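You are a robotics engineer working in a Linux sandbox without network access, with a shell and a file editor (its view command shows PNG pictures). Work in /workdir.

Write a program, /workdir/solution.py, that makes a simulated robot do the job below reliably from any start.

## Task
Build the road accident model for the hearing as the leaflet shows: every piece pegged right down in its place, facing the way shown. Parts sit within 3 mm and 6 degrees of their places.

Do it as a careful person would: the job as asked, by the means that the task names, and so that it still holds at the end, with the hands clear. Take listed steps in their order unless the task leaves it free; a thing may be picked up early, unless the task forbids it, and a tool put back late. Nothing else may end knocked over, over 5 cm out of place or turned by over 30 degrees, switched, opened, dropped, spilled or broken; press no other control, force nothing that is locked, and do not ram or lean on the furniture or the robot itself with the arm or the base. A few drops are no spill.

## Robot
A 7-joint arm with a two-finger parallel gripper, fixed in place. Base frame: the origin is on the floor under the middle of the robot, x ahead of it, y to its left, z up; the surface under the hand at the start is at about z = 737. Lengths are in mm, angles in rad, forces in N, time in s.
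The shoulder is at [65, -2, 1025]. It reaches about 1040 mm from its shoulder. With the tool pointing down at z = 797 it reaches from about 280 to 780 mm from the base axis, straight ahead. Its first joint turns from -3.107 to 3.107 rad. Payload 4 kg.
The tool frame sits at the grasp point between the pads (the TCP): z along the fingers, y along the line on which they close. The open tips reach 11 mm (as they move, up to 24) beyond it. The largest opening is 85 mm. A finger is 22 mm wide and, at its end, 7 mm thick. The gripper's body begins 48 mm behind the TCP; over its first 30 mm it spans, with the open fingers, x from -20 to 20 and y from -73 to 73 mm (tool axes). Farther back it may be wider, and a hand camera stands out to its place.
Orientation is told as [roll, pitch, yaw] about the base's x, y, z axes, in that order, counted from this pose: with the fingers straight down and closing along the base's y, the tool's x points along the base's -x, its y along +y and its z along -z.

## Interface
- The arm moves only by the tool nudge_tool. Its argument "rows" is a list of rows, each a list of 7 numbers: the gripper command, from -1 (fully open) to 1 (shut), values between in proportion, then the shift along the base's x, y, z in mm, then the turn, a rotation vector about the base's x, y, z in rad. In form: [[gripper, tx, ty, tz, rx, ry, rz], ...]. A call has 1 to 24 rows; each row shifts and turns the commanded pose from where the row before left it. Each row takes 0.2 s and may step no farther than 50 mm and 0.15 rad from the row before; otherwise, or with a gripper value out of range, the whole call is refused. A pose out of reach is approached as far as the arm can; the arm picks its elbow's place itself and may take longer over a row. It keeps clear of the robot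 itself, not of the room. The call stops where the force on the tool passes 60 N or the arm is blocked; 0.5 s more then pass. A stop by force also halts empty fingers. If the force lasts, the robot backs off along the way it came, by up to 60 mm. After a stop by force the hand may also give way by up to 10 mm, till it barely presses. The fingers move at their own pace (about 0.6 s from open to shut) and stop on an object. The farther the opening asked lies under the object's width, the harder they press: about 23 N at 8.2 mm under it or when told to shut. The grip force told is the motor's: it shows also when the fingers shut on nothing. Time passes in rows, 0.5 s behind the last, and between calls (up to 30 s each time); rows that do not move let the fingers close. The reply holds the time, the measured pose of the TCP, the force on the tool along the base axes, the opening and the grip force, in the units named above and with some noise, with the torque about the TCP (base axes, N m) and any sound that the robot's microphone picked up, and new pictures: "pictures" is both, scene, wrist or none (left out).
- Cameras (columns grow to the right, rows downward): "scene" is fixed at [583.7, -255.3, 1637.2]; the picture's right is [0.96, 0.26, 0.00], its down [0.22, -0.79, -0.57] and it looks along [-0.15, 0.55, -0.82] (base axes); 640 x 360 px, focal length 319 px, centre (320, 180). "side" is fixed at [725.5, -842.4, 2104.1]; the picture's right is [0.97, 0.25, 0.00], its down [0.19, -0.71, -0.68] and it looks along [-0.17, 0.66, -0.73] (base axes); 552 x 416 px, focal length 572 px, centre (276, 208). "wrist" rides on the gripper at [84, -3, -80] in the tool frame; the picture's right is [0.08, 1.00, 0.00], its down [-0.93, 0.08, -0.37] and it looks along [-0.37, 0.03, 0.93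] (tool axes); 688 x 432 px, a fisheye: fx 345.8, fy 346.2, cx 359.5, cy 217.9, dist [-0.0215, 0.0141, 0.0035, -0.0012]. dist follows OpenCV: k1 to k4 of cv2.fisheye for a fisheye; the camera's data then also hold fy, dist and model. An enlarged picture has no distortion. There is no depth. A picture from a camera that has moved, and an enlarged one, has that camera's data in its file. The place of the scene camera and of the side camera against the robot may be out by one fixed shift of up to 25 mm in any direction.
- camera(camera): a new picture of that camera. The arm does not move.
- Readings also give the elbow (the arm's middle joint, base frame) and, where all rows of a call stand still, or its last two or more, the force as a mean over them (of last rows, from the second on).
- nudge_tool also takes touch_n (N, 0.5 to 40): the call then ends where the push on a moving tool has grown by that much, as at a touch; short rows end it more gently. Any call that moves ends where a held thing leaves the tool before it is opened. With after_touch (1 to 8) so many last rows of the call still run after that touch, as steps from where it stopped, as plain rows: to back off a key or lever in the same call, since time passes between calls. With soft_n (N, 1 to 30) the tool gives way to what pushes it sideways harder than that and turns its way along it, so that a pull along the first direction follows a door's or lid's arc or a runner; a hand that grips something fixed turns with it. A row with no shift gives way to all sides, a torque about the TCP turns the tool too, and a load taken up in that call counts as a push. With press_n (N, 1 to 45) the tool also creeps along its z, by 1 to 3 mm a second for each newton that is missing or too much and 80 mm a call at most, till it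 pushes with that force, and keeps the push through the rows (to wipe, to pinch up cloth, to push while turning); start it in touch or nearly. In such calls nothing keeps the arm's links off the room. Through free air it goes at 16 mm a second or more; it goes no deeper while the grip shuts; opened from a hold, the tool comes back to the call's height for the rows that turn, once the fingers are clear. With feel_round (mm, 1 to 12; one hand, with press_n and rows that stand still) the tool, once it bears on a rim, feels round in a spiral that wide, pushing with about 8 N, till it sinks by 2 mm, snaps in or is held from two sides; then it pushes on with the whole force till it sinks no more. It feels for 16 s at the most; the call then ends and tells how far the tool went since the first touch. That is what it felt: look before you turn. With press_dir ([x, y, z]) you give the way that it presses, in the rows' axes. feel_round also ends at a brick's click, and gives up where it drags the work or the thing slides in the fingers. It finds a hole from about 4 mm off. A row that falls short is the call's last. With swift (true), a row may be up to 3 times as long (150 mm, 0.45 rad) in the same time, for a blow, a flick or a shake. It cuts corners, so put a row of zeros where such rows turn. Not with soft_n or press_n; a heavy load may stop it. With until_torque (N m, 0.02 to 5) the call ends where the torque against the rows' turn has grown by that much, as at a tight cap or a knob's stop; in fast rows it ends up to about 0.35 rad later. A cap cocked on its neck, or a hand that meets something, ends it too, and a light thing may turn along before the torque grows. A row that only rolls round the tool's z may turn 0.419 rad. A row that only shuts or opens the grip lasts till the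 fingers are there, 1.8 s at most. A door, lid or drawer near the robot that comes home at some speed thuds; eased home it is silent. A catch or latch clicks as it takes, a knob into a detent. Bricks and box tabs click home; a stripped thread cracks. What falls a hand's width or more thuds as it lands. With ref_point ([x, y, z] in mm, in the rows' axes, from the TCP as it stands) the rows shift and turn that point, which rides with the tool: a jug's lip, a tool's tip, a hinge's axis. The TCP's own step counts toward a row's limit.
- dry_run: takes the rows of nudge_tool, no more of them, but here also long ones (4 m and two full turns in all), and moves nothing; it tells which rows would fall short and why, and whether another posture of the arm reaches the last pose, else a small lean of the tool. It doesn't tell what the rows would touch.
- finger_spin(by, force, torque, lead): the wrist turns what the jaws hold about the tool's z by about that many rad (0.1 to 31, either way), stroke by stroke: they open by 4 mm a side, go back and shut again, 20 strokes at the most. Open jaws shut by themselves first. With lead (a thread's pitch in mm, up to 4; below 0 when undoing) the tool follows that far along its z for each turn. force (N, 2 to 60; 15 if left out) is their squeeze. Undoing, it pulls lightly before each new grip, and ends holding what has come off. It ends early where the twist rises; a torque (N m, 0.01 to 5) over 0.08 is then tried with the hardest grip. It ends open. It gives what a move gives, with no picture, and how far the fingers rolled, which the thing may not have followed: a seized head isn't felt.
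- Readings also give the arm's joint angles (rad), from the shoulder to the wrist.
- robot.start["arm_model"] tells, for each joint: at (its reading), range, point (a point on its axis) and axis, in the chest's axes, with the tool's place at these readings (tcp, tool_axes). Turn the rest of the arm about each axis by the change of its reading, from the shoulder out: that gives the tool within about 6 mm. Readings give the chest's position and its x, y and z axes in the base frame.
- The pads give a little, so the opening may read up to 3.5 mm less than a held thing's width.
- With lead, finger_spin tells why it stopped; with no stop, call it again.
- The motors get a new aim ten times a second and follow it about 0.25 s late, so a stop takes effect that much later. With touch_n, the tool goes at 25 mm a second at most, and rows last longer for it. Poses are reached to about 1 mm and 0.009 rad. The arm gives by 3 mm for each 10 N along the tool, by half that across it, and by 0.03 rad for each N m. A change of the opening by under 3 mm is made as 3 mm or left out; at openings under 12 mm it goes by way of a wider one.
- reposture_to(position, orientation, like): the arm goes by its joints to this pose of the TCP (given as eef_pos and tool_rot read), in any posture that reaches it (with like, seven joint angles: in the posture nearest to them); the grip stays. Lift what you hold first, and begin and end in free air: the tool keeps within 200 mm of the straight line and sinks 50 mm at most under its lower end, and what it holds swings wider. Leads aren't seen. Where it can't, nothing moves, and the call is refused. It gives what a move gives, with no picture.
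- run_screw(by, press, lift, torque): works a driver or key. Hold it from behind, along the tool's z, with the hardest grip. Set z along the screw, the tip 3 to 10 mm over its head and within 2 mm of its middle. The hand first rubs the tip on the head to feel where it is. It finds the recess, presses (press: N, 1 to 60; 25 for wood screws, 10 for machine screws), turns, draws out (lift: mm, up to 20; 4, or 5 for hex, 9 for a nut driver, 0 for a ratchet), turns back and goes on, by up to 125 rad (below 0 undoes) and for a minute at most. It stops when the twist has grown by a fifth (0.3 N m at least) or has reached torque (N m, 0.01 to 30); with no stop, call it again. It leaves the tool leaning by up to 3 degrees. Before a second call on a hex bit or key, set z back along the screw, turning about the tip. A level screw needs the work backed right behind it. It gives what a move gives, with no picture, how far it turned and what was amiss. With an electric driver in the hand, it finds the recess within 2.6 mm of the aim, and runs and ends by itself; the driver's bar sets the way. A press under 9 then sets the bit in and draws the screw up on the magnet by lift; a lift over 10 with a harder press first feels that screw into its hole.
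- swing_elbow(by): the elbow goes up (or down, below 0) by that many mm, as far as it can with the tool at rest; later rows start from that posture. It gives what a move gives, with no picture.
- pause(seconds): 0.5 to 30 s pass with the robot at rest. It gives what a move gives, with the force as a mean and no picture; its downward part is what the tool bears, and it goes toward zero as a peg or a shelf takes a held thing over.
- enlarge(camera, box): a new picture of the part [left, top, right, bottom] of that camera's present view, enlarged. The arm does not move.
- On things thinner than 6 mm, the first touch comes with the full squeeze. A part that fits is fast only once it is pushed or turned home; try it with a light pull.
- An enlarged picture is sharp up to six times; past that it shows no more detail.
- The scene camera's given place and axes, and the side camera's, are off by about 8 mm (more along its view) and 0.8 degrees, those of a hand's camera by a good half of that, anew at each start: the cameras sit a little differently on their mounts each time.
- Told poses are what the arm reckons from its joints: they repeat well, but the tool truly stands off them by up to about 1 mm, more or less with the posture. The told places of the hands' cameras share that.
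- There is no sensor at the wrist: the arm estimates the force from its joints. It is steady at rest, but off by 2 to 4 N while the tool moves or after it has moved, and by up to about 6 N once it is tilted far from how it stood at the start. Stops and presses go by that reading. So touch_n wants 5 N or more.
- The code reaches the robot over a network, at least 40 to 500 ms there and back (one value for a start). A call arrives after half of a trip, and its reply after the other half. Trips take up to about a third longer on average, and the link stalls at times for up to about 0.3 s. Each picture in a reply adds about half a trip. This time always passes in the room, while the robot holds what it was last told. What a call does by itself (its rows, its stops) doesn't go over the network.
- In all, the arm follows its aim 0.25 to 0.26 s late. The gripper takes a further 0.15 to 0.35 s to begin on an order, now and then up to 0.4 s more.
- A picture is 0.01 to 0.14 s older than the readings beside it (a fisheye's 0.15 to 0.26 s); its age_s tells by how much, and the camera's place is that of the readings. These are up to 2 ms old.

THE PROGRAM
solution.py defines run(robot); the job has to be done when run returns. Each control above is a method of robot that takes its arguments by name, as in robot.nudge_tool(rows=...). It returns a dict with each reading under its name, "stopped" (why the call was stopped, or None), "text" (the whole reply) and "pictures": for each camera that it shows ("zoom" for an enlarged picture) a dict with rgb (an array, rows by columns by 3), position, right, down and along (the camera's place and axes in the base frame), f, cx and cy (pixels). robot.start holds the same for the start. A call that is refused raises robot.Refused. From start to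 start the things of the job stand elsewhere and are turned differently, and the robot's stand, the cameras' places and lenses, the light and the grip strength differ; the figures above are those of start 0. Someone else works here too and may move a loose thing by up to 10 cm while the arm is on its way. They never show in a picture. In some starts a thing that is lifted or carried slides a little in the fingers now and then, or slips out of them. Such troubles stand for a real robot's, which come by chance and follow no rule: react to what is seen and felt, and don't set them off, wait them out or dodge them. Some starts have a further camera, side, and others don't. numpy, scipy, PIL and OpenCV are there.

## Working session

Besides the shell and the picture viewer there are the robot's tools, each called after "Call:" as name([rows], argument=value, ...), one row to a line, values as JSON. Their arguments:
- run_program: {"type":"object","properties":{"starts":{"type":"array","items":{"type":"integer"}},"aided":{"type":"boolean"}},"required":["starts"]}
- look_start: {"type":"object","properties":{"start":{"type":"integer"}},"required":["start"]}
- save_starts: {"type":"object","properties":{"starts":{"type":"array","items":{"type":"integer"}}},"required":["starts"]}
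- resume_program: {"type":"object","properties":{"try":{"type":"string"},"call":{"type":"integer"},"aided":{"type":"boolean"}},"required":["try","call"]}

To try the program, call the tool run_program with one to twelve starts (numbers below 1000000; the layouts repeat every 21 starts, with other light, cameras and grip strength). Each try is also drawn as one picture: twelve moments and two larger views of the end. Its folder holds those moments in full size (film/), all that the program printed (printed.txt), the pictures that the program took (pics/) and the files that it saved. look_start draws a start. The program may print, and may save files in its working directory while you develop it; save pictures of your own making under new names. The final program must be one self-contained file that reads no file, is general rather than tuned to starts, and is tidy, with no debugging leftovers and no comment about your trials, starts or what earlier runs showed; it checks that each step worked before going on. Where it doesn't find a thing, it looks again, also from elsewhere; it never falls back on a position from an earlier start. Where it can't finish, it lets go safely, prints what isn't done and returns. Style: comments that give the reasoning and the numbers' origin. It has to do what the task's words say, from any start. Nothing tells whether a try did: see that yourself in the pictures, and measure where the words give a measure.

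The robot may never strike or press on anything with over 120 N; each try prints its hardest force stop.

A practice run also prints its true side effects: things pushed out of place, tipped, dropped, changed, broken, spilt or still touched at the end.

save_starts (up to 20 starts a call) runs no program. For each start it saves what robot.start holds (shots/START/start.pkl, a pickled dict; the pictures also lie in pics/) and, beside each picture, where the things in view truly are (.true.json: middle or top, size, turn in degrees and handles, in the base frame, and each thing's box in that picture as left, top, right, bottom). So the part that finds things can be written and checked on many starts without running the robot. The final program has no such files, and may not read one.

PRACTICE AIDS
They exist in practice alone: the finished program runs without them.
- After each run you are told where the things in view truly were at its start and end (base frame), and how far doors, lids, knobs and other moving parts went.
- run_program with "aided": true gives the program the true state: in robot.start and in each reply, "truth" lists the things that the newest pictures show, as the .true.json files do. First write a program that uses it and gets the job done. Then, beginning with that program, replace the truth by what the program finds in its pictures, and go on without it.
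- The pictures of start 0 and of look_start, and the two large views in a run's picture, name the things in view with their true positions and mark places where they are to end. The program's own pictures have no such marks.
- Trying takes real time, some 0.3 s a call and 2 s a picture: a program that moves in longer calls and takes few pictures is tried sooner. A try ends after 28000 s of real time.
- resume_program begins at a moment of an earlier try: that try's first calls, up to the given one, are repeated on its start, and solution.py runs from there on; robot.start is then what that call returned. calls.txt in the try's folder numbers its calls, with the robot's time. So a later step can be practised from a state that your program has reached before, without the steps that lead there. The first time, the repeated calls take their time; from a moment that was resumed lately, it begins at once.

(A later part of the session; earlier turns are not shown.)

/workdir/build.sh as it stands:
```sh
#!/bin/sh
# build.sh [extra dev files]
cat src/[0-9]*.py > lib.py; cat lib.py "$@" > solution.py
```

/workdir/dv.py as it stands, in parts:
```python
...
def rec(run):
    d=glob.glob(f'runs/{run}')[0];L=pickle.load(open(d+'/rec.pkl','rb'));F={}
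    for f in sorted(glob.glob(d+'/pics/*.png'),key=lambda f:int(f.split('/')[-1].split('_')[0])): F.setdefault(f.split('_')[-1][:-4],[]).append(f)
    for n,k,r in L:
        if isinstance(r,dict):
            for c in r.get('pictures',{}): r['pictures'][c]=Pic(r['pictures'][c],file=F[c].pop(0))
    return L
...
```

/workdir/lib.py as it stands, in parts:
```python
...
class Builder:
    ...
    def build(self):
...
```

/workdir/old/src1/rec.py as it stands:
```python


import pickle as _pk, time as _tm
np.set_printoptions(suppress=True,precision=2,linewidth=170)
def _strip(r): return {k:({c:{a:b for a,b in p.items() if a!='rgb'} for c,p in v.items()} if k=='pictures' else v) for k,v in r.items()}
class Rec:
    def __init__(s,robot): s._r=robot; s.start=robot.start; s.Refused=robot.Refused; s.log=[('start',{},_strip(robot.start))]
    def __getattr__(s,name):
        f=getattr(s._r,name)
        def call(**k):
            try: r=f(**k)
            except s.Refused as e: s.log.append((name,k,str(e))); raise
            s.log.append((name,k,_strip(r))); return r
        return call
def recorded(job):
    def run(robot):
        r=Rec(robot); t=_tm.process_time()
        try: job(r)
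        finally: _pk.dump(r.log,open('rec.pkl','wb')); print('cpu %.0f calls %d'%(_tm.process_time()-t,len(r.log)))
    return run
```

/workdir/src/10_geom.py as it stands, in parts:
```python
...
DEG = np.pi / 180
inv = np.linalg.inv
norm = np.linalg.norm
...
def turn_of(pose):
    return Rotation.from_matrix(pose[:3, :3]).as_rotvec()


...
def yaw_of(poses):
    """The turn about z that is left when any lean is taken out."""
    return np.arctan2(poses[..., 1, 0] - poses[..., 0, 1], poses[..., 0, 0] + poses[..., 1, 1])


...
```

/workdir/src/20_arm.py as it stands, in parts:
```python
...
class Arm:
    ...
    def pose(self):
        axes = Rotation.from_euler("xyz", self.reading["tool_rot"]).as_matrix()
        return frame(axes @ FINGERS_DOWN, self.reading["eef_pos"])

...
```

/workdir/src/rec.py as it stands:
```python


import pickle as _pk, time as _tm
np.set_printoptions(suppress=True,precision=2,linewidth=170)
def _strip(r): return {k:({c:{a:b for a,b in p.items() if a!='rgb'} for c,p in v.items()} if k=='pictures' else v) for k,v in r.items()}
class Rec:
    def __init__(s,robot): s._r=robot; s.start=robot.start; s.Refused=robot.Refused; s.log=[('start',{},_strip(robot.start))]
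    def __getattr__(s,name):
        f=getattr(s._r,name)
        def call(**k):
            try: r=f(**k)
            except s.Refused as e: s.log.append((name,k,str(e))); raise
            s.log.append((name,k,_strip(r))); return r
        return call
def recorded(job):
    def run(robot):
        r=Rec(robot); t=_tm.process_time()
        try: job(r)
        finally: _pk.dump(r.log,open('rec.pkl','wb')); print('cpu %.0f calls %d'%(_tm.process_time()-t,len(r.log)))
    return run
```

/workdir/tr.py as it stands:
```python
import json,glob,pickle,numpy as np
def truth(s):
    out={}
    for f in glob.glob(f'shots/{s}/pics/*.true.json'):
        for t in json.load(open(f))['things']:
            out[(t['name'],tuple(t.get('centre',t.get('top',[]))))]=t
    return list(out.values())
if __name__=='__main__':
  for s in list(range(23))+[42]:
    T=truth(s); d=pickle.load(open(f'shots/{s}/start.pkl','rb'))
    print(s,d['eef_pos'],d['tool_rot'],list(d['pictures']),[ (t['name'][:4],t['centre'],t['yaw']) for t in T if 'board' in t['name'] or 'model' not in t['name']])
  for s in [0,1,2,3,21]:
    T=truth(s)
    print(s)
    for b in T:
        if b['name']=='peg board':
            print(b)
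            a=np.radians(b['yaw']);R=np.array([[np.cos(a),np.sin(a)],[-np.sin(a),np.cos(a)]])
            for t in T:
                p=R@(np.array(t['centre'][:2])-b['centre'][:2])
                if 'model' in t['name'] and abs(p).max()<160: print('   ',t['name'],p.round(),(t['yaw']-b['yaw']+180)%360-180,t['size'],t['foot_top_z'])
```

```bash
            piece.lose()
            self.let_go()
        self.arm.move(self.arm.raised(self.arm.pose, CLEAR_LEVEL), pace=15)

    def bring(self, piece):
        """Works on one piece till it is seen in its place; a fallen one may need several grasps."""
        for _ in range(10):
            if piece.pose is None:
                self.workplace.find(piece)
            piece.placed = piece.sits_at(self.workplace.board.pose @ piece.place)
            if piece.placed:
                return
            try:
                stop = self.pick(piece)
                (self.peg_in if stop.pegged else self.lay_down)(piece, stop)
            except Trouble as trouble:
                print(f"{piece.name}: {trouble}")
                self.get_clear(piece)

    def build(self):
        pieces = self.workplace.pieces
        self.workplace.survey()
        for _ in range(2):
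            for piece in pieces:
                if not piece.placed:
                    self.bring(piece)
            self.workplace.inspect()
            if all(piece.placed for piece in pieces):
                return


def run(robot):
    builder = Builder(robot)
    try:
        builder.build()
    except Trouble as trouble:
        print(f"Stopped: {trouble}.")
    left = [piece.name for piece in builder.workplace.pieces if not piece.placed]
    print(f"Not in place: {', '.join(left)}." if left else "The model is built.")
E
python3 - <<'E'
s=open('/workdir/src/60_see.py').read()
s=s.replace('''FREE = np''','''NUDGED = np.array([3, 3, 1, 0.001, 0.001, 0.01])
ANY_LEVEL = np.array([40, 40, 20, 0.01, 0.01, 0.3])
FREE = np''')
open('/workdir/src/60_see.py','w').write(s)
s=open('/workdir/src/10_geom.py').read()
open('/workdir/src/10_geom.py','w').write('import collections\n'+s)
E
./build.sh; cat > t6.py <<'E'
from dv import *
import types
from tr import truth
def world(s):
    r=types.SimpleNamespace(start=pickle.load(open(f'shots/{s}/start.pkl','rb')));B=Builder(r);W=B.workplace;T=truth(s)
    for t in T:
        if t['name']=='junction board': W.level=t['centre'][2]+9;W.board.pose=flat(*t['centre'][:2],W.level,t['yaw']*DEG)
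    for t in T:
        n=t['name'].replace('model ','');p=flat(*t['centre'][:2],W.level,t['yaw']*DEG)@flat(0,{'shop':3.5,'street lamp':9}.get(n,0))
        if n=='peg board': W.peg_boards.append(Thing(W.peg_board_shape,p))
        for q in W.pieces:
            if q.name==n and q.pose is None: q.pose=p;break
    return B,W
lean=lambda P: np.arccos(min(1,-P[2,2]))/DEG
def solve(W,p):
    out=''
    for i in range(6):
        try: hand,held,w,stop=Planner(W,p).plan_pick()
        except Trouble as e: return out+f'FAIL {e}'
        sk=norm(turn_of(inv(p.pose)@hand@held))/DEG
        out+=f'w{w:.0f}:{lean(hand):.0f}'+(f'/sk{sk:.0f}' if sk>1 else '')+(f'>{lean(stop.release@inv(held)):.0f}' if p.pose[2,2]<.99 or not stop.pegged else '')+('' if stop.pegged else f'L{stop.cost-3:.1f}');p.pose=stop.rest
        if p.sits_at(W.board.pose@p.place): return out
        out+='+'
    return out+'LOOP'
def f(s):
    B,W=world(s);out=f'{s}:';t0=time.time()
    for p in W.pieces:
        if p.pose is None: out+=' ?';continue
        out+=f' {p.name[:3]} '+solve(W,p);p.pose=W.board.pose@p.place
    return out+f' t{time.time()-t0:.0f}'
if __name__=='__main__': par(f,[int(a) for a in sys.argv[1:]] or range(21))
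E
time python3 t6.py
```

```text
0: blu w34:0 red w34:0 yel w34:0 van w38:0 hed w16:0 sho w76:7/sk4 hou w74:6 tra w14:0 tra w14:0 str w12:6 bus w28:0 tre w40:6 tre w40:6 t9
1: blu w34:0 red w34:0 yel w34:0 van w38:0 hed w16:0 sho w76:7/sk4 hou w74:12 tra w14:0 tra w14:0 str w12:0 bus w28:0 tre w40:12 tre w40:12 t9
2: blu w34:0 red w34:0 yel w34:0 van w38:0 hed w16:6 sho w76:14/sk7 hou w50:18 tra w13:0 tra w14:0 str w12:0 bus w28:0 tre w40:18 tre w40:12 t9
3: blu w34:0 red w34:0 yel w34:12 van w38:0 hed w16:0 sho w51:6 hou w74:0 tra w14:0 tra w14:6 str w12:0 bus w28:0 tre w40:0 tre w40:0 t10
4: blu w34:0 red w34:0 yel w34:0 van w38:0 hed w16:0 sho w76:13/sk4 hou w74:6 tra w13:0 tra w13:12 str w12:0 bus w28:0 tre w40:18 tre w40:12 t9
5: blu w34:0 red w34:0 yel w34:0 van w38:0 hed w16:0 sho w51:12 hou w50:36/sk4 tra w14:12 tra w14:0 str w12:6 bus w66:12 tre w40:18 tre w40:12 t9
6: blu w34:6 red w34:0 yel w34:0 van w38:0 hed w16:0 sho w51:0 hou w74:0 tra w13:12 tra w14:6 str w12:6 bus w28:0 tre w40:6 tre w40:6 t9
7: blu w34:0 red w34:0 yel w34:0 van w38:0 hed w16:0 sho w76:13/sk4 hou w50:18 tra w14:0 tra w14:0 str w12:0 bus w28:0 tre w40:12 tre w40:6 t9
8: blu w34:0 red w34:0 yel w34:0 van w38:0 hed w16:0 sho w51:0 hou w50:30/sk4 tra w13:0 tra w14:0 str w12:0 bus w66:12 tre w40:12 tre w40:12 t9
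9: blu w34:31/sk10+w34:0 red w34:0 yel w34:0 van w38:12 hed w16:0 sho w51:24 hou w50:0 tra w13:18 tra w14:0 str w12:6 bus w28:0 tre w40:0 tre w40:0 t10
10: blu w34:12 red w34:0 yel w34:0 van w38:0 hed w16:0 sho w51:0 hou w74:0 tra w14:12 tra w14:0 str w12:12 bus w28:0 tre w40:6 tre w40:6 t9
11: blu w34:0 red w34:0 yel w34:0 van w38:0 hed w16:0 sho w51:6 hou w74:0 tra w13:0 tra w14:0 str w12:0 bus w28:0 tre w40:6 tre w40:6 t9
12: blu w34:0 red w34:0 yel w34:0 van w38:0 hed w16:0 sho w51:30 hou w50:36 tra w13:0 tra w14:0 str w12:6 bus w28:6 tre w40:18 tre w40:12 t9
13: blu w34:0 red w34:0 yel w34:0 van w38:0 hed w16:6 sho w76:18/sk4 hou w50:24 tra w13:0 tra w14:6 str w12:0 bus w28:0 tre w40:6 tre w40:6 t10
14: blu w34:0 red w34:0 yel w34:0 van w38:6 hed w16:0 sho w51:0 hou w50:36/sk4 tra w13:0 tra w14:6 str w12:0 bus w66:12 tre w40:6 tre w40:18 t9
15: blu w34:0 red w34:0 yel w34:0 van w38:0 hed w16:0 sho w51:6 hou w50:31/sk7 tra w14:0 tra w14:0 str w12:0 bus w66:12 tre w40:0 tre w40:18 t9
16: blu w34:0 red w34:0 yel w34:0 van w38:0 hed w16:0 sho w51:6 hou w50:30 tra w14:0 tra w13:0 str w12:0 bus w28:0 tre w40:6 tre w40:6 t10
17: blu w34:0 red w34:0 yel w34:0 van w38:0 hed w16:0 sho w51:6 hou w50:36 tra w14:0 tra w14:0 str w12:0 bus w28:6 tre w40:12 tre w40:12 t10
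18: blu w34:0 red w34:0 yel w34:0 van w38:0 hed w16:0 sho w51:6 hou w74:18 tra w14:0 tra w14:0 str w12:0 bus w28:0 tre w40:12 tre w40:12 t10
19: blu w34:0 red w34:0 yel w34:0 van w38:0 hed w16:0 sho w51:12 hou w50:37/sk7 tra w14:6 tra w14:0 str w12:0 bus w66:12 tre w40:12 tre w40:12 t11
20: blu w34:0 red w34:0 yel w34:0 van w38:0 hed w16:0 sho w51:0 hou w50:30/sk4 tra w14:0 tra w14:0 str w12:0 bus w28:12 tre w40:0 tre w40:12 t11
real	1m45.516s
user	3m10.636s
sys	0m11.402s
```

```bash
cd /workdir
cat > src/trace.py <<'E'


_TR=[];_ST={}
def _t(*a):
    r=_ST['robot'];_TR.append(f"{len(r.log)-1} "+' '.join(str(x) for x in a))
def _w(cls,name,post):
    f=getattr(cls,name)
    def g(self,*a,**k):
        pre=dict(self.__dict__)
        try: r=f(self,*a,**k)
        except Trouble as e:
            _t('!!',name,e);raise
        m=post(self,pre,r,*a,**k)
        if m is not None: _t(name,m)
        return r
    setattr(cls,name,g)
_lk=likeness;_LK=[]
def likeness(*a):
    _LK.append(_lk(*a));return _LK[-1]
def _p(P): return 'None' if P is None else f"{P[:3,3].round(1)}{(turn_of(P)/DEG).round(1)}"
def _q(P): return 'None' if P is None else f"{P[:3,3].round()} yaw {yaw_of(P)/DEG:.0f} up {P[2,:3].round(2)}"
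_ln=lambda P: round(np.arccos(min(1,-P[2,2]))/DEG)
_w(Arm,'send',lambda s,pre,r,*a,**k: f"{r[:70]} z{s.pose[2,3]} o{s.opening} {list(k)}" if r else None)
_w(Arm,'grip',lambda s,pre,r,o: f"{s.opening} F{s.force}" if o==0 else None)
_w(Workplace,'calibrate',lambda s,pre,r,b: f"{r} {_q(s.board.pose)}")
_w(Workplace,'survey',lambda s,pre,r: f"{[_q(b.pose)[:25] for b in [s.board]+s.peg_boards]} missing {[p.name for p in s.pieces if p.pose is None]}")
_w(Workplace,'confirm',lambda s,pre,r,p,v: f"{r} {_LK[-1]:.2f} "+(_p(inv(s.board.pose@p.place)@p.pose) if norm((s.board.pose@p.place-p.pose)[:3,3])<20 else _q(p.pose)[:26]))
_w(Workplace,'hunt',lambda s,pre,r,p,pt: f"{r} at {pt.round()}")
_w(Workplace,'examine',lambda s,pre,r,p: f"{p.name} {max(_LK[-7:]):.2f} {_q(p.pose)}")
_w(Workplace,'inspect',lambda s,pre,r: ' '.join(f"{p.name[:3]}:{norm((s.board.pose@p.place-p.pose)[:3,3]):.1f}" if p.placed else p.name+':NO' for p in s.pieces))
_w(Planner,'plan_pick',lambda s,pre,r: f"== {s.piece.name} w{r[2]} lean {_ln(r[0])}>{_ln(r[3].release@inv(r[1]))} skew {norm(turn_of(inv(s.piece.pose)@r[0]@r[1]))/DEG:.0f} to {(inv(s.workplace.board.pose)@r[3].release)[:2,3].round()} pegged {r[3].pegged}")
_w(Builder,'look_in_hand',lambda s,pre,r,p,st: f"{max(_LK[-5:-1]):.2f}/{_LK[-1]:.2f} slid {(s.held-pre['held'])[:3,3].round(1)} {turn_of(s.held@inv(pre['held']))[1]/DEG:.1f} at {_p(inv(s.workplace.board.pose@p.place)@p.pose)}")
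_run=run
@recorded
def run(robot):
    _ST['robot']=robot
    try: _run(robot)
    finally: open('trace.txt','w').write('\n'.join(_TR)+'\n')
    robot.camera(camera='scene')
E
./build.sh src/rec.py src/trace.py
```

```text
(no output)
```

Call:
run_program(starts=[6,9,19,2], aided=true)

```text
start 6: the program ran to its end; ended at 810 s after 414 calls; force stops 0; side effects: none; picture: runs/011_start6/film.png
truly, at the start (base frame, mm): junction board middle [509.0, 292.0, 746.0], turned -50.0 degrees; blue model car middle [774.0, 163.0, 764.0], turned -36.0 degrees; model van middle [728.0, 98.0, 771.0], turned -37.0 degrees; model hedge middle [681.0, 33.0, 768.0], turned -36.0 degrees; model shop middle [636.0, -29.0, 776.0], turned 145.0 degrees; model traffic light middle [814.0, 60.0, 787.0], turned 151.0 degrees; model street lamp middle [772.0, 3.0, 802.0], turned 144.0 degrees; model tree middle [720.0, -70.0, 791.0], turned 10.0 degrees; yellow model car middle [437.0, 593.0, 764.0], turned -69.0 degrees; red model car middle [362.0, 565.0, 764.0], turned -70.0 degrees; model bus shelter middle [287.0, 538.0, 773.0], turned -70.0 degrees; model house middle [212.0, 510.0, 783.0], turned -70.0 degrees; model traffic light middle [349.0, 658.0, 787.0], turned -64.0 degrees; model tree middle [274.0, 631.0, 791.0], turned -115.0 degrees; peg board middle [314.0, 580.0, 746.0], turned 110.0 degrees
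truly, at the end (base frame, mm): junction board middle [509.0, 292.0, 746.0], turned -50.0 degrees; blue model car middle [552.0, 297.0, 764.0], turned -122.0 degrees; model van middle [438.0, 402.0, 771.0], turned 130.0 degrees; model hedge middle [537.0, 414.0, 768.0], turned -140.0 degrees; model shop middle [681.0, 245.0, 776.0], turned -50.0 degrees; model traffic light middle [518.0, 367.0, 787.0], turned -50.0 degrees; model street lamp middle [410.0, 281.0, 802.0], turned 130.0 degrees; model tree middle [529.0, 90.0, 791.0], turned 42.0 degrees; yellow model car middle [604.0, 196.0, 764.0], turned 130.0 degrees; red model car middle [466.0, 276.0, 764.0], turned -40.0 degrees; model bus shelter middle [335.0, 323.0, 773.0], turned 130.0 degrees; model house middle [495.0, 469.0, 783.0], turned -50.0 degrees; model traffic light middle [605.0, 263.0, 787.0], turned -50.0 degrees; model tree middle [491.0, 137.0, 791.0], turned 8.0 degrees; peg board middle [314.0, 580.0, 746.0], turned 110.0 degrees
yellow car: stopped in row 14: the held thing left the tool; the commanded pose is now the measured one
shop: it is not between the pads
The model is built.
cpu 145 calls 415

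start 9: the program ran to its end; ended at 2058 s after 893 calls; force stops 0; side effects: none; picture: runs/011_start9/film.png
truly, at the start (base frame, mm): junction board middle [521.0, 396.0, 739.0], turned -26.0 degrees; blue model car middle [830.0, 228.0, 758.0], turned -58.0 degrees; model van middle [762.0, 186.0, 765.0], turned -58.0 degrees; model hedge middle [694.0, 144.0, 761.0], turned -58.0 degrees; model shop middle [629.0, 104.0, 769.0], turned 121.0 degrees; model traffic light middle [827.0, 119.0, 781.0], turned -131.0 degrees; model street lamp middle [767.0, 81.0, 796.0], turned 122.0 degrees; model tree middle [691.0, 34.0, 784.0], turned 108.0 degrees; yellow model car middle [286.0, 573.0, 758.0], turned -30.0 degrees; red model car middle [326.0, 642.0, 758.0], turned -30.0 degrees; model bus shelter middle [246.0, 503.0, 767.0], turned -30.0 degrees; model house middle [206.0, 434.0, 776.0], turned 151.0 degrees; model traffic light middle [216.0, 636.0, 781.0], turned 121.0 degrees; model tree middle [176.0, 566.0, 784.0], turned 170.0 degrees; peg board middle [743.0, 140.0, 739.0], turned 122.0 degrees
truly, at the end (base frame, mm): junction board middle [518.0, 395.0, 739.0], turned -27.0 degrees; blue model car middle [556.0, 416.0, 758.0], turned -99.0 degrees; model van middle [409.0, 468.0, 765.0], turned 153.0 degrees; model hedge middle [495.0, 519.0, 761.0], turned -117.0 degrees; model shop middle [694.0, 420.0, 769.0], turned -27.0 degrees; model traffic light middle [617.0, 407.0, 781.0], turned -27.0 degrees; model street lamp middle [432.0, 345.0, 796.0], turned 153.0 degrees; model tree middle [617.0, 218.0, 784.0], turned -38.0 degrees; yellow model car middle [644.0, 345.0, 758.0], turned 153.0 degrees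; red model car middle [485.0, 363.0, 758.0], turned -17.0 degrees; model bus shelter middle [346.0, 354.0, 767.0], turned 153.0 degrees; model house middle [434.0, 552.0, 776.0], turned -27.0 degrees; model traffic light middle [496.0, 467.0, 781.0], turned -27.0 degrees; model tree middle [563.0, 245.0, 784.0], turned 80.0 degrees; leaflet middle [698.0, 624.0, 863.0], turned -40.0 degrees; peg board middle [744.0, 140.0, 739.0], turned 122.0 degrees
blue car: stopped in row 10: the held thing left the tool; the commanded pose is now the measured one
blue car: stopped in row 6: the held thing left the tool; the commanded pose is now the measured one
blue car: stopped in row 8: the held thing left the tool; the commanded pose is now the measured one
traffic light: stopped in row 8: the held thing left the tool; the commanded pose is now the measured one
The model is built.
cpu 362 calls 894

start 19: the program ran to its end; ended at 1204 s after 392 calls; force stops 0; side effects: none; picture: runs/011_start19/film.png
truly, at the start (base frame, mm): junction board middle [482.0, 329.0, 751.0], turned -51.0 degrees; blue model car middle [236.0, 475.0, 769.0], turned -48.0 degrees; model van middle [294.0, 530.0, 776.0], turned 133.0 degrees; model hedge middle [353.0, 585.0, 773.0], turned 133.0 degrees; model shop middle [408.0, 637.0, 781.0], turned -46.0 degrees; model traffic light middle [217.0, 583.0, 792.0], turned -103.0 degrees; model street lamp middle [269.0, 632.0, 807.0], turned -47.0 degrees; model tree middle [333.0, 693.0, 796.0], turned 86.0 degrees; yellow model car middle [717.0, 86.0, 769.0], turned -57.0 degrees; red model car middle [650.0, 42.0, 769.0], turned -57.0 degrees; model bus shelter middle [784.0, 129.0, 778.0], turned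 123.0 degrees; model house middle [851.0, 173.0, 788.0], turned 123.0 degrees; model traffic light middle [750.0, -2.0, 792.0], turned 135.0 degrees; model tree middle [818.0, 41.0, 796.0], turned -27.0 degrees
truly, at the end (base frame, mm): junction board middle [482.0, 329.0, 751.0], turned -51.0 degrees; blue model car middle [525.0, 334.0, 769.0], turned -123.0 degrees; model van middle [412.0, 440.0, 776.0], turned 130.0 degrees; model hedge middle [511.0, 452.0, 773.0], turned -140.0 degrees; model shop middle [653.0, 281.0, 781.0], turned -50.0 degrees; model traffic light middle [491.0, 405.0, 792.0], turned -51.0 degrees; model street lamp middle [383.0, 318.0, 807.0], turned 129.0 degrees; model tree middle [501.0, 127.0, 796.0], turned 99.0 degrees; yellow model car middle [577.0, 233.0, 769.0], turned 130.0 degrees; red model car middle [610.0, 130.0, 764.0], turned -49.0 degrees; model bus shelter middle [308.0, 361.0, 778.0], turned 130.0 degrees; model house middle [468.0, 506.0, 788.0], turned -51.0 degrees; model traffic light middle [577.0, 300.0, 792.0], turned -50.0 degrees; model tree middle [463.0, 174.0, 796.0], turned -82.0 degrees; peg board middle [303.0, 579.0, 751.0], turned -47.0 degrees
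red car: stopped in row 5: the held thing left the tool; the commanded pose is now the measured one
red car: there is no way to turn it upright
red car: there is no way to turn it upright
red car: there is no way to turn it upright
red car: there is no way to turn it upright
red car: there is no way to turn it upright
red car: there is no way to turn it upright
red car: there is no way to turn it upright
red car: there is no way to turn it upright
red car: there is no way to turn it upright
red car: there is no way to turn it upright
red car: there is no way to turn it upright
red car: there is no way to turn it upright
red car: there is no way to turn it upright
red car: there is no way to turn it upright
red car: there is no way to turn it upright
red car: there is no way to turn it upright
red car: there is no way to turn it upright
red car: there is no way to turn it upright
red car: there is no way to turn it upright
Not in place: red car.
cpu 442 calls 393

start 2: the program ran to its end; ended at 2165 s after 892 calls; force stops 0; side effects: none; picture: runs/011_start2/film.png
truly, at the start (base frame, mm): junction board middle [519.0, 370.0, 753.0], turned -68.0 degrees; blue model car middle [640.0, -9.0, 772.0], turned 144.0 degrees; model van middle [265.0, 570.0, 779.0], turned 152.0 degrees; model hedge middle [301.0, 641.0, 775.0], turned 153.0 degrees; model shop middle [336.0, 709.0, 783.0], turned -27.0 degrees; model traffic light middle [174.0, 594.0, 795.0], turned 76.0 degrees; model street lamp middle [206.0, 657.0, 810.0], turned -27.0 degrees; model tree middle [247.0, 736.0, 798.0], turned 89.0 degrees; yellow model car middle [228.0, 498.0, 772.0], turned 154.0 degrees; red model car middle [686.0, 56.0, 772.0], turned 144.0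 degrees; model bus shelter middle [732.0, 122.0, 781.0], turned 145.0 degrees; model house middle [777.0, 188.0, 790.0], turned 145.0 degrees; model traffic light middle [750.0, -13.0, 795.0], turned -148.0 degrees; model tree middle [796.0, 53.0, 798.0], turned -11.0 degrees; peg board middle [256.0, 619.0, 753.0], turned -27.0 degrees
truly, at the end (base frame, mm): junction board middle [519.0, 370.0, 753.0], turned -68.0 degrees; blue model car middle [562.0, 361.0, 772.0], turned -141.0 degrees; model van middle [486.0, 497.0, 779.0], turned 112.0 degrees; model hedge middle [584.0, 478.0, 775.0], turned -158.0 degrees; model shop middle [667.0, 271.0, 783.0], turned -68.0 degrees; model traffic light middle [182.0, 556.0, 770.0], turned 45.0 degrees; model street lamp middle [422.0, 390.0, 810.0], turned 112.0 degrees; model tree middle [475.0, 172.0, 798.0], turned 53.0 degrees; yellow model car middle [580.0, 249.0, 772.0], turned 111.0 degrees; red model car middle [473.0, 368.0, 772.0], turned -59.0 degrees; model bus shelter middle [363.0, 453.0, 781.0], turned 112.0 degrees; model house middle [561.0, 543.0, 790.0], turned -68.0 degrees; model traffic light middle [601.0, 313.0, 795.0], turned -69.0 degrees; model tree middle [453.0, 228.0, 798.0], turned 20.0 degrees; peg board middle [257.0, 619.0, 753.0], turned -27.0 degrees; leaflet middle [820.0, 546.0, 877.0], turned -44.0 degrees
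yellow car: stopped in row 1: the held thing left the tool; the commanded pose is now the measured one
traffic light: stopped in row 9: the held thing left the tool; the commanded pose is now the measured one
Not in place: traffic light.
cpu 456 calls 893
```

```bash
cd /workdir; grep -v -e "send stopped.*changed by as much" runs/011_start6/trace.txt | sed -n 1,60p | cut -c1-150
```

```text
13 calibrate True [508. 293. 754.] yaw -50 up [-0.  0.  1.]
29 survey ['[508. 293. 754.] yaw -50 ', '[729.  49. 754.] yaw -36 ', '[314. 581. 755.] yaw -70 '] missing []
29 plan_pick == blue car w34 lean 6>6 skew 0 to [24. 36.] pegged True
32 confirm True 0.91 [774. 164. 754.] yaw -36 u
35 confirm True 0.93 [775. 164. 754.] yaw -35 u
37 grip 34.0 F[ 2.6 -2.  -2. ]
41 look_in_hand 0.83/0.42 slid [-0.1  0.1 -0.9] -0.4 at [-0.4 -0.1 48.3][-0.5 -0.8 -0.2]
43 look_in_hand 0.82/0.35 slid [-0. -0. -0.] -0.0 at [ 1.1  0.3 28. ][-0.   0.1 -0.2]
45 look_in_hand 0.82/0.29 slid [0. 0. 0.] 0.0 at [-0.2 -0.8 15. ][-0.   0.1 -0.2]
48 look_in_hand 0.80/0.27 slid [ 0.   0.  -0.1] -0.1 at [-0.1  0.4 -0.1][-0.   0.  -0.1]
51 confirm True 0.85 [-0.3  0.4 -0.4][ 0. -0.  0.]
51 plan_pick == red car w34 lean 0>0 skew 0 to [-15. -44.] pegged True
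54 confirm True 0.80 [361. 566. 754.] yaw -70 u
57 confirm True 0.79 [361. 566. 754.] yaw -70 u
59 grip 34.0 F[ 3.1 -1.1 -1. ]
63 look_in_hand 0.76/0.25 slid [ 0.3  0.2 -0.2] -0.4 at [ 0.6 -0.7 38. ][0.1 0.6 0.4]
76 look_in_hand 0.77/0.22 slid [0.1 0.  2.5] 1.4 at [ 0.4 -0.5 24.8][ 0.  -1.5 -0.1]
78 look_in_hand 0.77/0.21 slid [ 0. -0. -0.] 0.1 at [ 0.3  0.7 15.3][0.2 0.1 0.1]
81 look_in_hand 0.76/0.18 slid [ 0.   0.  -0.1] -0.2 at [-0.5 -0.3 -0.7][0.  0.3 0. ]
84 confirm True 0.81 [-0.2  0.2 -0.1][0.1 0.1 0.1]
84 plan_pick == yellow car w34 lean 0>0 skew 0 to [135.  12.] pegged True
87 confirm True 0.89 [437. 593. 754.] yaw -69 u
90 confirm True 0.91 [437. 594. 754.] yaw -69 u
92 grip 34.0 F[0.1 0.2 0. ]
95 send stopped in row 14: the held thing left the tool; the commanded pose is z845.4 o0.0 []
111 examine yellow car 0.87 [514. 408. 764.] yaw 24 up [0.   0.02 1.  ]
111 hunt True at [527. 376. 826.]
111 plan_pick == yellow car w34 lean 1>0 skew 0 to [135.  12.] pegged True
113 confirm True 0.91 [514. 408. 764.] yaw 24 up
116 confirm True 0.90 [514. 408. 764.] yaw 24 up
118 grip 34.0 F[ 0.9 -0.6 -0.6]
122 look_in_hand 0.79/0.46 slid [-0.5  0.1 -0.1] -0.7 at [-1.2 -0.  63.2][ 0.   0.4 -0.2]
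124 look_in_hand 0.81/0.31 slid [ 0.2  0.1 -0.2] 0.4 at [ 0.7  0.4 28.6][-0.4 -0.4 -0.3]
126 look_in_hand 0.83/0.29 slid [0.5 0.1 3.5] 2.4 at [ 0.6 -1.4 11.1][-0.1 -2.4  0.6]
129 look_in_hand 0.80/0.29 slid [-0.1 -0.  -0.1] -1.0 at [-0.1  0.   0.1][-0.2 -1.1  0.6]
132 confirm True 0.88 [0.4 0.1 0.1][0.1 0.1 0.2]
132 plan_pick == van w38 lean 0>0 skew 0 to [-130.   16.] pegged True
135 confirm True 0.89 [728. 100. 754.] yaw -37 u
138 confirm True 0.91 [728.  99. 754.] yaw -37 u
140 grip 38.0 F[ 0.   0.2 -2.7]
145 look_in_hand 0.88/0.40 slid [ 0.1  0.2 -0. ] -0.3 at [ 1.4  0.5 62.9][ 0.  -0.6  0.5]
147 look_in_hand 0.89/0.28 slid [-0.   0.1  0.1] -0.0 at [ 0.3 -0.7 28.4][0.  0.1 0.1]
149 look_in_hand 0.89/0.29 slid [-0. -0. -0.] -0.0 at [-0.4  0.2 15.1][0.1 0.1 0. ]
152 look_in_hand 0.89/0.29 slid [-0.1 -0.   0.1] -0.2 at [ 0.1  0.4 -1. ][ 0.  -0.2  0. ]
155 confirm True 0.87 [ 0.1  0.3 -0.6][ 0.  -0.   0.1]
155 plan_pick == hedge w16 lean 0>0 skew 0 to [-76. 100.] pegged True
159 confirm True 0.98 [681.  34. 754.] yaw -36 u
162 confirm True 0.97 [681.  34. 754.] yaw -36 u
164 grip 16.0 F[ 1.2 -0.2 -2.6]
168 look_in_hand 0.73/0.57 slid [-0.1  0.1 10.1] 0.5 at [-0.6  0.5 52.5][ -0.9   0.2 179.9]
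170 look_in_hand 0.73/0.50 slid [-0.1 -0.   0. ] -0.3 at [-0.2 -0.2 27.5][  0.2  -0.3 179.9]
172 look_in_hand 0.74/0.48 slid [ 0.1 -0.  -0.1] -0.1 at [-0.2 -0.4 15.5][  0.7   0.3 179.9]
175 look_in_hand 0.72/0.41 slid [ 0.2  0.  -0.2] 0.6 at [ 0.2 -0.2  0.1][ -0.4   0.  179.9]
178 confirm True 0.97 [-0.2 -0.3 -0.7][  -0.1   -0.1 -179.9]
178 plan_pick == shop w51 lean 0>0 skew 0 to [146. 105.] pegged True
181 confirm True 0.95 [634. -30. 754.] yaw 145 u
184 confirm True 0.96 [634. -31. 754.] yaw 145 u
186 grip 50.8 F[-0.7 -2.8 -2.8]
190 look_in_hand 0.91/0.34 slid [-0.3 -0.3  3. ] 0.2 at [ 0.7 -0.4 49.5][-0.8  0.3 -0.1]
206 !! look_in_hand it is not between the pads
```

```bash
cd /workdir && for s in 9 2; do echo "--- $s"; grep -e "==" -e '!!' -e examine -e hunt -e survey -e inspect -e "left the" runs/011_start$s/trace.txt | sed 's/plan_pick //; s/stopped in row//; s/the held thing//; s/the commanded pose.* z/z/; s/  */ /g' | cut -c1-110 | head -52; done
```

```text
--- 9
29 survey ['[521. 397. 748.] yaw -27 ', '[745. 139. 748.] yaw 121 ', '[240. 553. 748.] yaw 149 '] missing []
29 == blue car w34 lean 43>42 skew 10 to [135. -46.] pegged True
60 == blue car w34 lean 0>0 skew 0 to [24. 36.] pegged True
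81 send 10: left the tool; z1004.5 o0.0 []
97 examine blue car 0.90 [498. 373. 757.] yaw 145 up [-0. -0.54 0.84]
97 hunt True at [532. 377. 987.]
97 == blue car w34 lean 28>0 skew 4 to [24. 36.] pegged True
114 send 6: left the tool; z1004.5 o16.8 []
130 examine blue car 0.84 [478. 390. 757.] yaw -37 up [0. 0.01 1. ]
130 hunt True at [481. 399. 982.]
130 == blue car w34 lean 1>0 skew 0 to [24. 36.] pegged True
147 send 8: left the tool; z1004.2 o0.0 []
163 examine blue car 0.88 [513. 366. 757.] yaw -45 up [0. 0.54 0.84]
163 hunt True at [487. 404. 986.]
163 == blue car w34 lean 29>0 skew 4 to [24. 36.] pegged True
196 == red car w34 lean 0>0 skew 0 to [-15. -44.] pegged True
229 == yellow car w34 lean 0>0 skew 0 to [135. 12.] pegged True
252 == van w38 lean 12>12 skew 0 to [-130. 16.] pegged True
277 == hedge w16 lean 0>0 skew 0 to [-76. 100.] pegged True
299 == shop w51 lean 24>24 skew 0 to [146. 105.] pegged True
333 == house w49.6 lean 0>0 skew 0 to [-145. 102.] pegged True
379 == traffic light w14.0 lean 0>0 skew 0 to [-52. 55.] pegged True
391 send 8: left the tool; z917.7 o0.0 []
407 examine traffic light 0.85 [333. 611. 755.] yaw -112 up [-0. -1. -0.03]
407 hunt True at [326. 570. 878.]
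407 == traffic light w14.0 lean 10>10 skew 0 to [-252. 120.] pegged False
437 examine traffic light 0.84 [350. 618. 755.] yaw 89 up [ 0.01 -1. -0.03]
437 hunt True at [317. 616. 755.]
437 == traffic light w14.0 lean 2>2 skew 0 to [-252. 120.] pegged False
465 examine traffic light 0.85 [350. 617. 755.] yaw 90 up [ 0. -1. -0.03]
465 hunt True at [317. 616. 755.]
465 == traffic light w14.0 lean 2>2 skew 0 to [-252. 120.] pegged False
493 examine traffic light 0.85 [349. 617. 755.] yaw 90 up [ 0.01 -1. -0.03]
493 hunt True at [317. 616. 755.]
493 == traffic light w14.0 lean 2>2 skew 0 to [-252. 120.] pegged False
521 examine traffic light 0.79 [349. 617. 756.] yaw 89 up [ 0.01 -1. -0.03]
521 hunt True at [317. 616. 755.]
521 == traffic light w14.0 lean 20>72 skew 0 to [115. -46.] pegged True
561 examine traffic light 0.87 [601. 303. 747.] yaw -149 up [-0. -0. 1.]
561 == traffic light w14.0 lean 0>0 skew 0 to [-52. 55.] pegged True
594 == traffic light w14.0 lean 24>24 skew 0 to [83. 55.] pegged True
617 == street lamp w12.0 lean 6>6 skew 0 to [-54. -92.] pegged True
639 == bus shelter w28.0 lean 0>0 skew 0 to [-135. -114.] pegged True
662 == tree w40 lean 0>0 skew 0 to [ 108. -114.] pegged True
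713 examine tree 0.89 [564. 245. 747.] yaw -114 up [-0. -0. 1.]
713 == tree w40 lean 0>0 skew 0 to [ 108. -114.] pegged True
735 == tree w40 lean 0>0 skew 0 to [ 168. -114.] pegged True
770 examine bus shelter 0.76 [348. 353. 748.] yaw 152 up [-0.03 0.02 1. ]
770 inspect blu:0.3 red:0.6 yel:0.9 van:0.8 hed:0.6 sho:0.4 hou:1.1 tra:0.2 tra:0.4 str:0.5 bus shelter:NO tre
770 == bus shelter w66.0 lean 11>12 skew 0 to [-135. -114.] pegged True
808 examine bus shelter 0.12 None
820 examine bus shelter 0.67 [327. 290. 777.] yaw 48 up [-0.01 0. -1. ]
--- 2
29 survey ['[519. 369. 762.] yaw -69 ', '[733. 71. 761.] yaw 145 ', '[256. 619. 762.] yaw -27 '] missing []
29 == blue car w34 lean 0>0 skew 0 to [24. 36.] pegged True
50 == red car w34 lean 0>0 skew 0 to [-15. -44.] pegged True
72 == yellow car w34 lean 0>0 skew 0 to [135. 12.] pegged True
83 send 1: left the tool; z853.7 o0.0 []
99 examine yellow car 0.80 [228. 498. 761.] yaw 153 up [0. 0. 1.]
99 hunt True at [234. 494. 835.]
99 == yellow car w34 lean 0>0 skew 0 to [135. 12.] pegged True
120 == van w38 lean 0>0 skew 0 to [-130. 16.] pegged True
142 == hedge w16 lean 6>6 skew 0 to [-76. 100.] pegged True
164 == shop w76 lean 18>18 skew 4 to [146. 105.] pegged True
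186 == house w49.6 lean 18>18 skew 0 to [-145. 102.] pegged True
209 == traffic light w14.0 lean 12>12 skew 0 to [-52. 55.] pegged True
221 send 9: left the tool; z912.6 o0.0 []
237 examine traffic light 0.89 [289. 536. 769.] yaw 152 up [ 0.02 1. -0.04]
237 hunt True at [318. 531. 872.]
237 == traffic light w14.0 lean 3>1 skew 0 to [-288. -225.] pegged False
265 examine traffic light 0.84 [205. 555. 769.] yaw 45 up [ 0.01 1. -0.03]
265 hunt True at [227. 532. 769.]
265 == traffic light w14.0 lean 2>1 skew 0 to [-288. -225.] pegged False
293 examine traffic light 0.86 [204. 555. 769.] yaw 46 up [ 0.03 1. -0.03]
293 hunt True at [227. 532. 769.]
293 == traffic light w14.0 lean 2>1 skew 0 to [-288. -225.] pegged False
321 examine traffic light 0.84 [203. 555. 769.] yaw 47 up [ 0.04 1. -0.03]
321 hunt True at [227. 532. 769.]
321 == traffic light w14.0 lean 3>1 skew 0 to [-288. -225.] pegged False
349 examine traffic light 0.85 [203. 555. 769.] yaw 45 up [ 0.01 1. -0.03]
349 hunt True at [227. 532. 769.]
349 == traffic light w14.0 lean 2>1 skew 0 to [-288. -225.] pegged False
377 examine traffic light 0.86 [205. 555. 769.] yaw 47 up [ 0.04 1. -0.03]
377 hunt True at [227. 532. 769.]
377 == traffic light w14.0 lean 3>1 skew 0 to [-288. -225.] pegged False
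405 examine traffic light 0.84 [204. 555. 769.] yaw 45 up [ 0.01 1. -0.03]
405 hunt True at [227. 532. 769.]
405 == traffic light w14.0 lean 2>1 skew 0 to [-288. -225.] pegged False
433 examine traffic light 0.84 [203. 555. 769.] yaw 46 up [ 0.02 1. -0.03]
433 hunt True at [227. 532. 769.]
433 == traffic light w14.0 lean 2>1 skew 0 to [-288. -225.] pegged False
461 examine traffic light 0.84 [202. 555. 769.] yaw 44 up [-0.01 1. -0.03]
461 hunt True at [227. 532. 769.]
461 == traffic light w14.0 lean 2>1 skew 0 to [-288. -225.] pegged False
476 == traffic light w14.0 lean 0>0 skew 0 to [83. 55.] pegged True
508 == street lamp w12.0 lean 0>0 skew 0 to [-54. -92.] pegged True
530 == bus shelter w28.0 lean 0>0 skew 0 to [-135. -114.] pegged True
552 == tree w40 lean 12>12 skew 0 to [ 108. -114.] pegged True
574 == tree w40 lean 18>18 skew 0 to [ 168. -114.] pegged True
604 inspect blu:0.5 red:0.5 yel:0.5 van:0.7 hed:0.7 sho:0.6 hou:1.3 traffic light:NO tra:0.3 str:0.3 bus:1.2 t
616 examine traffic light 0.85 [204. 555. 769.] yaw 46 up [ 0.01 1. -0.03]
616 hunt True at [227. 532. 769.]
616 == traffic light w14.0 lean 2>1 skew 0 to [-325. -258.] pegged False
645 examine traffic light 0.83 [160. 578. 769.] yaw 44 up [-0.01 1. -0.03]
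645 hunt True at [183. 555. 769.]
```

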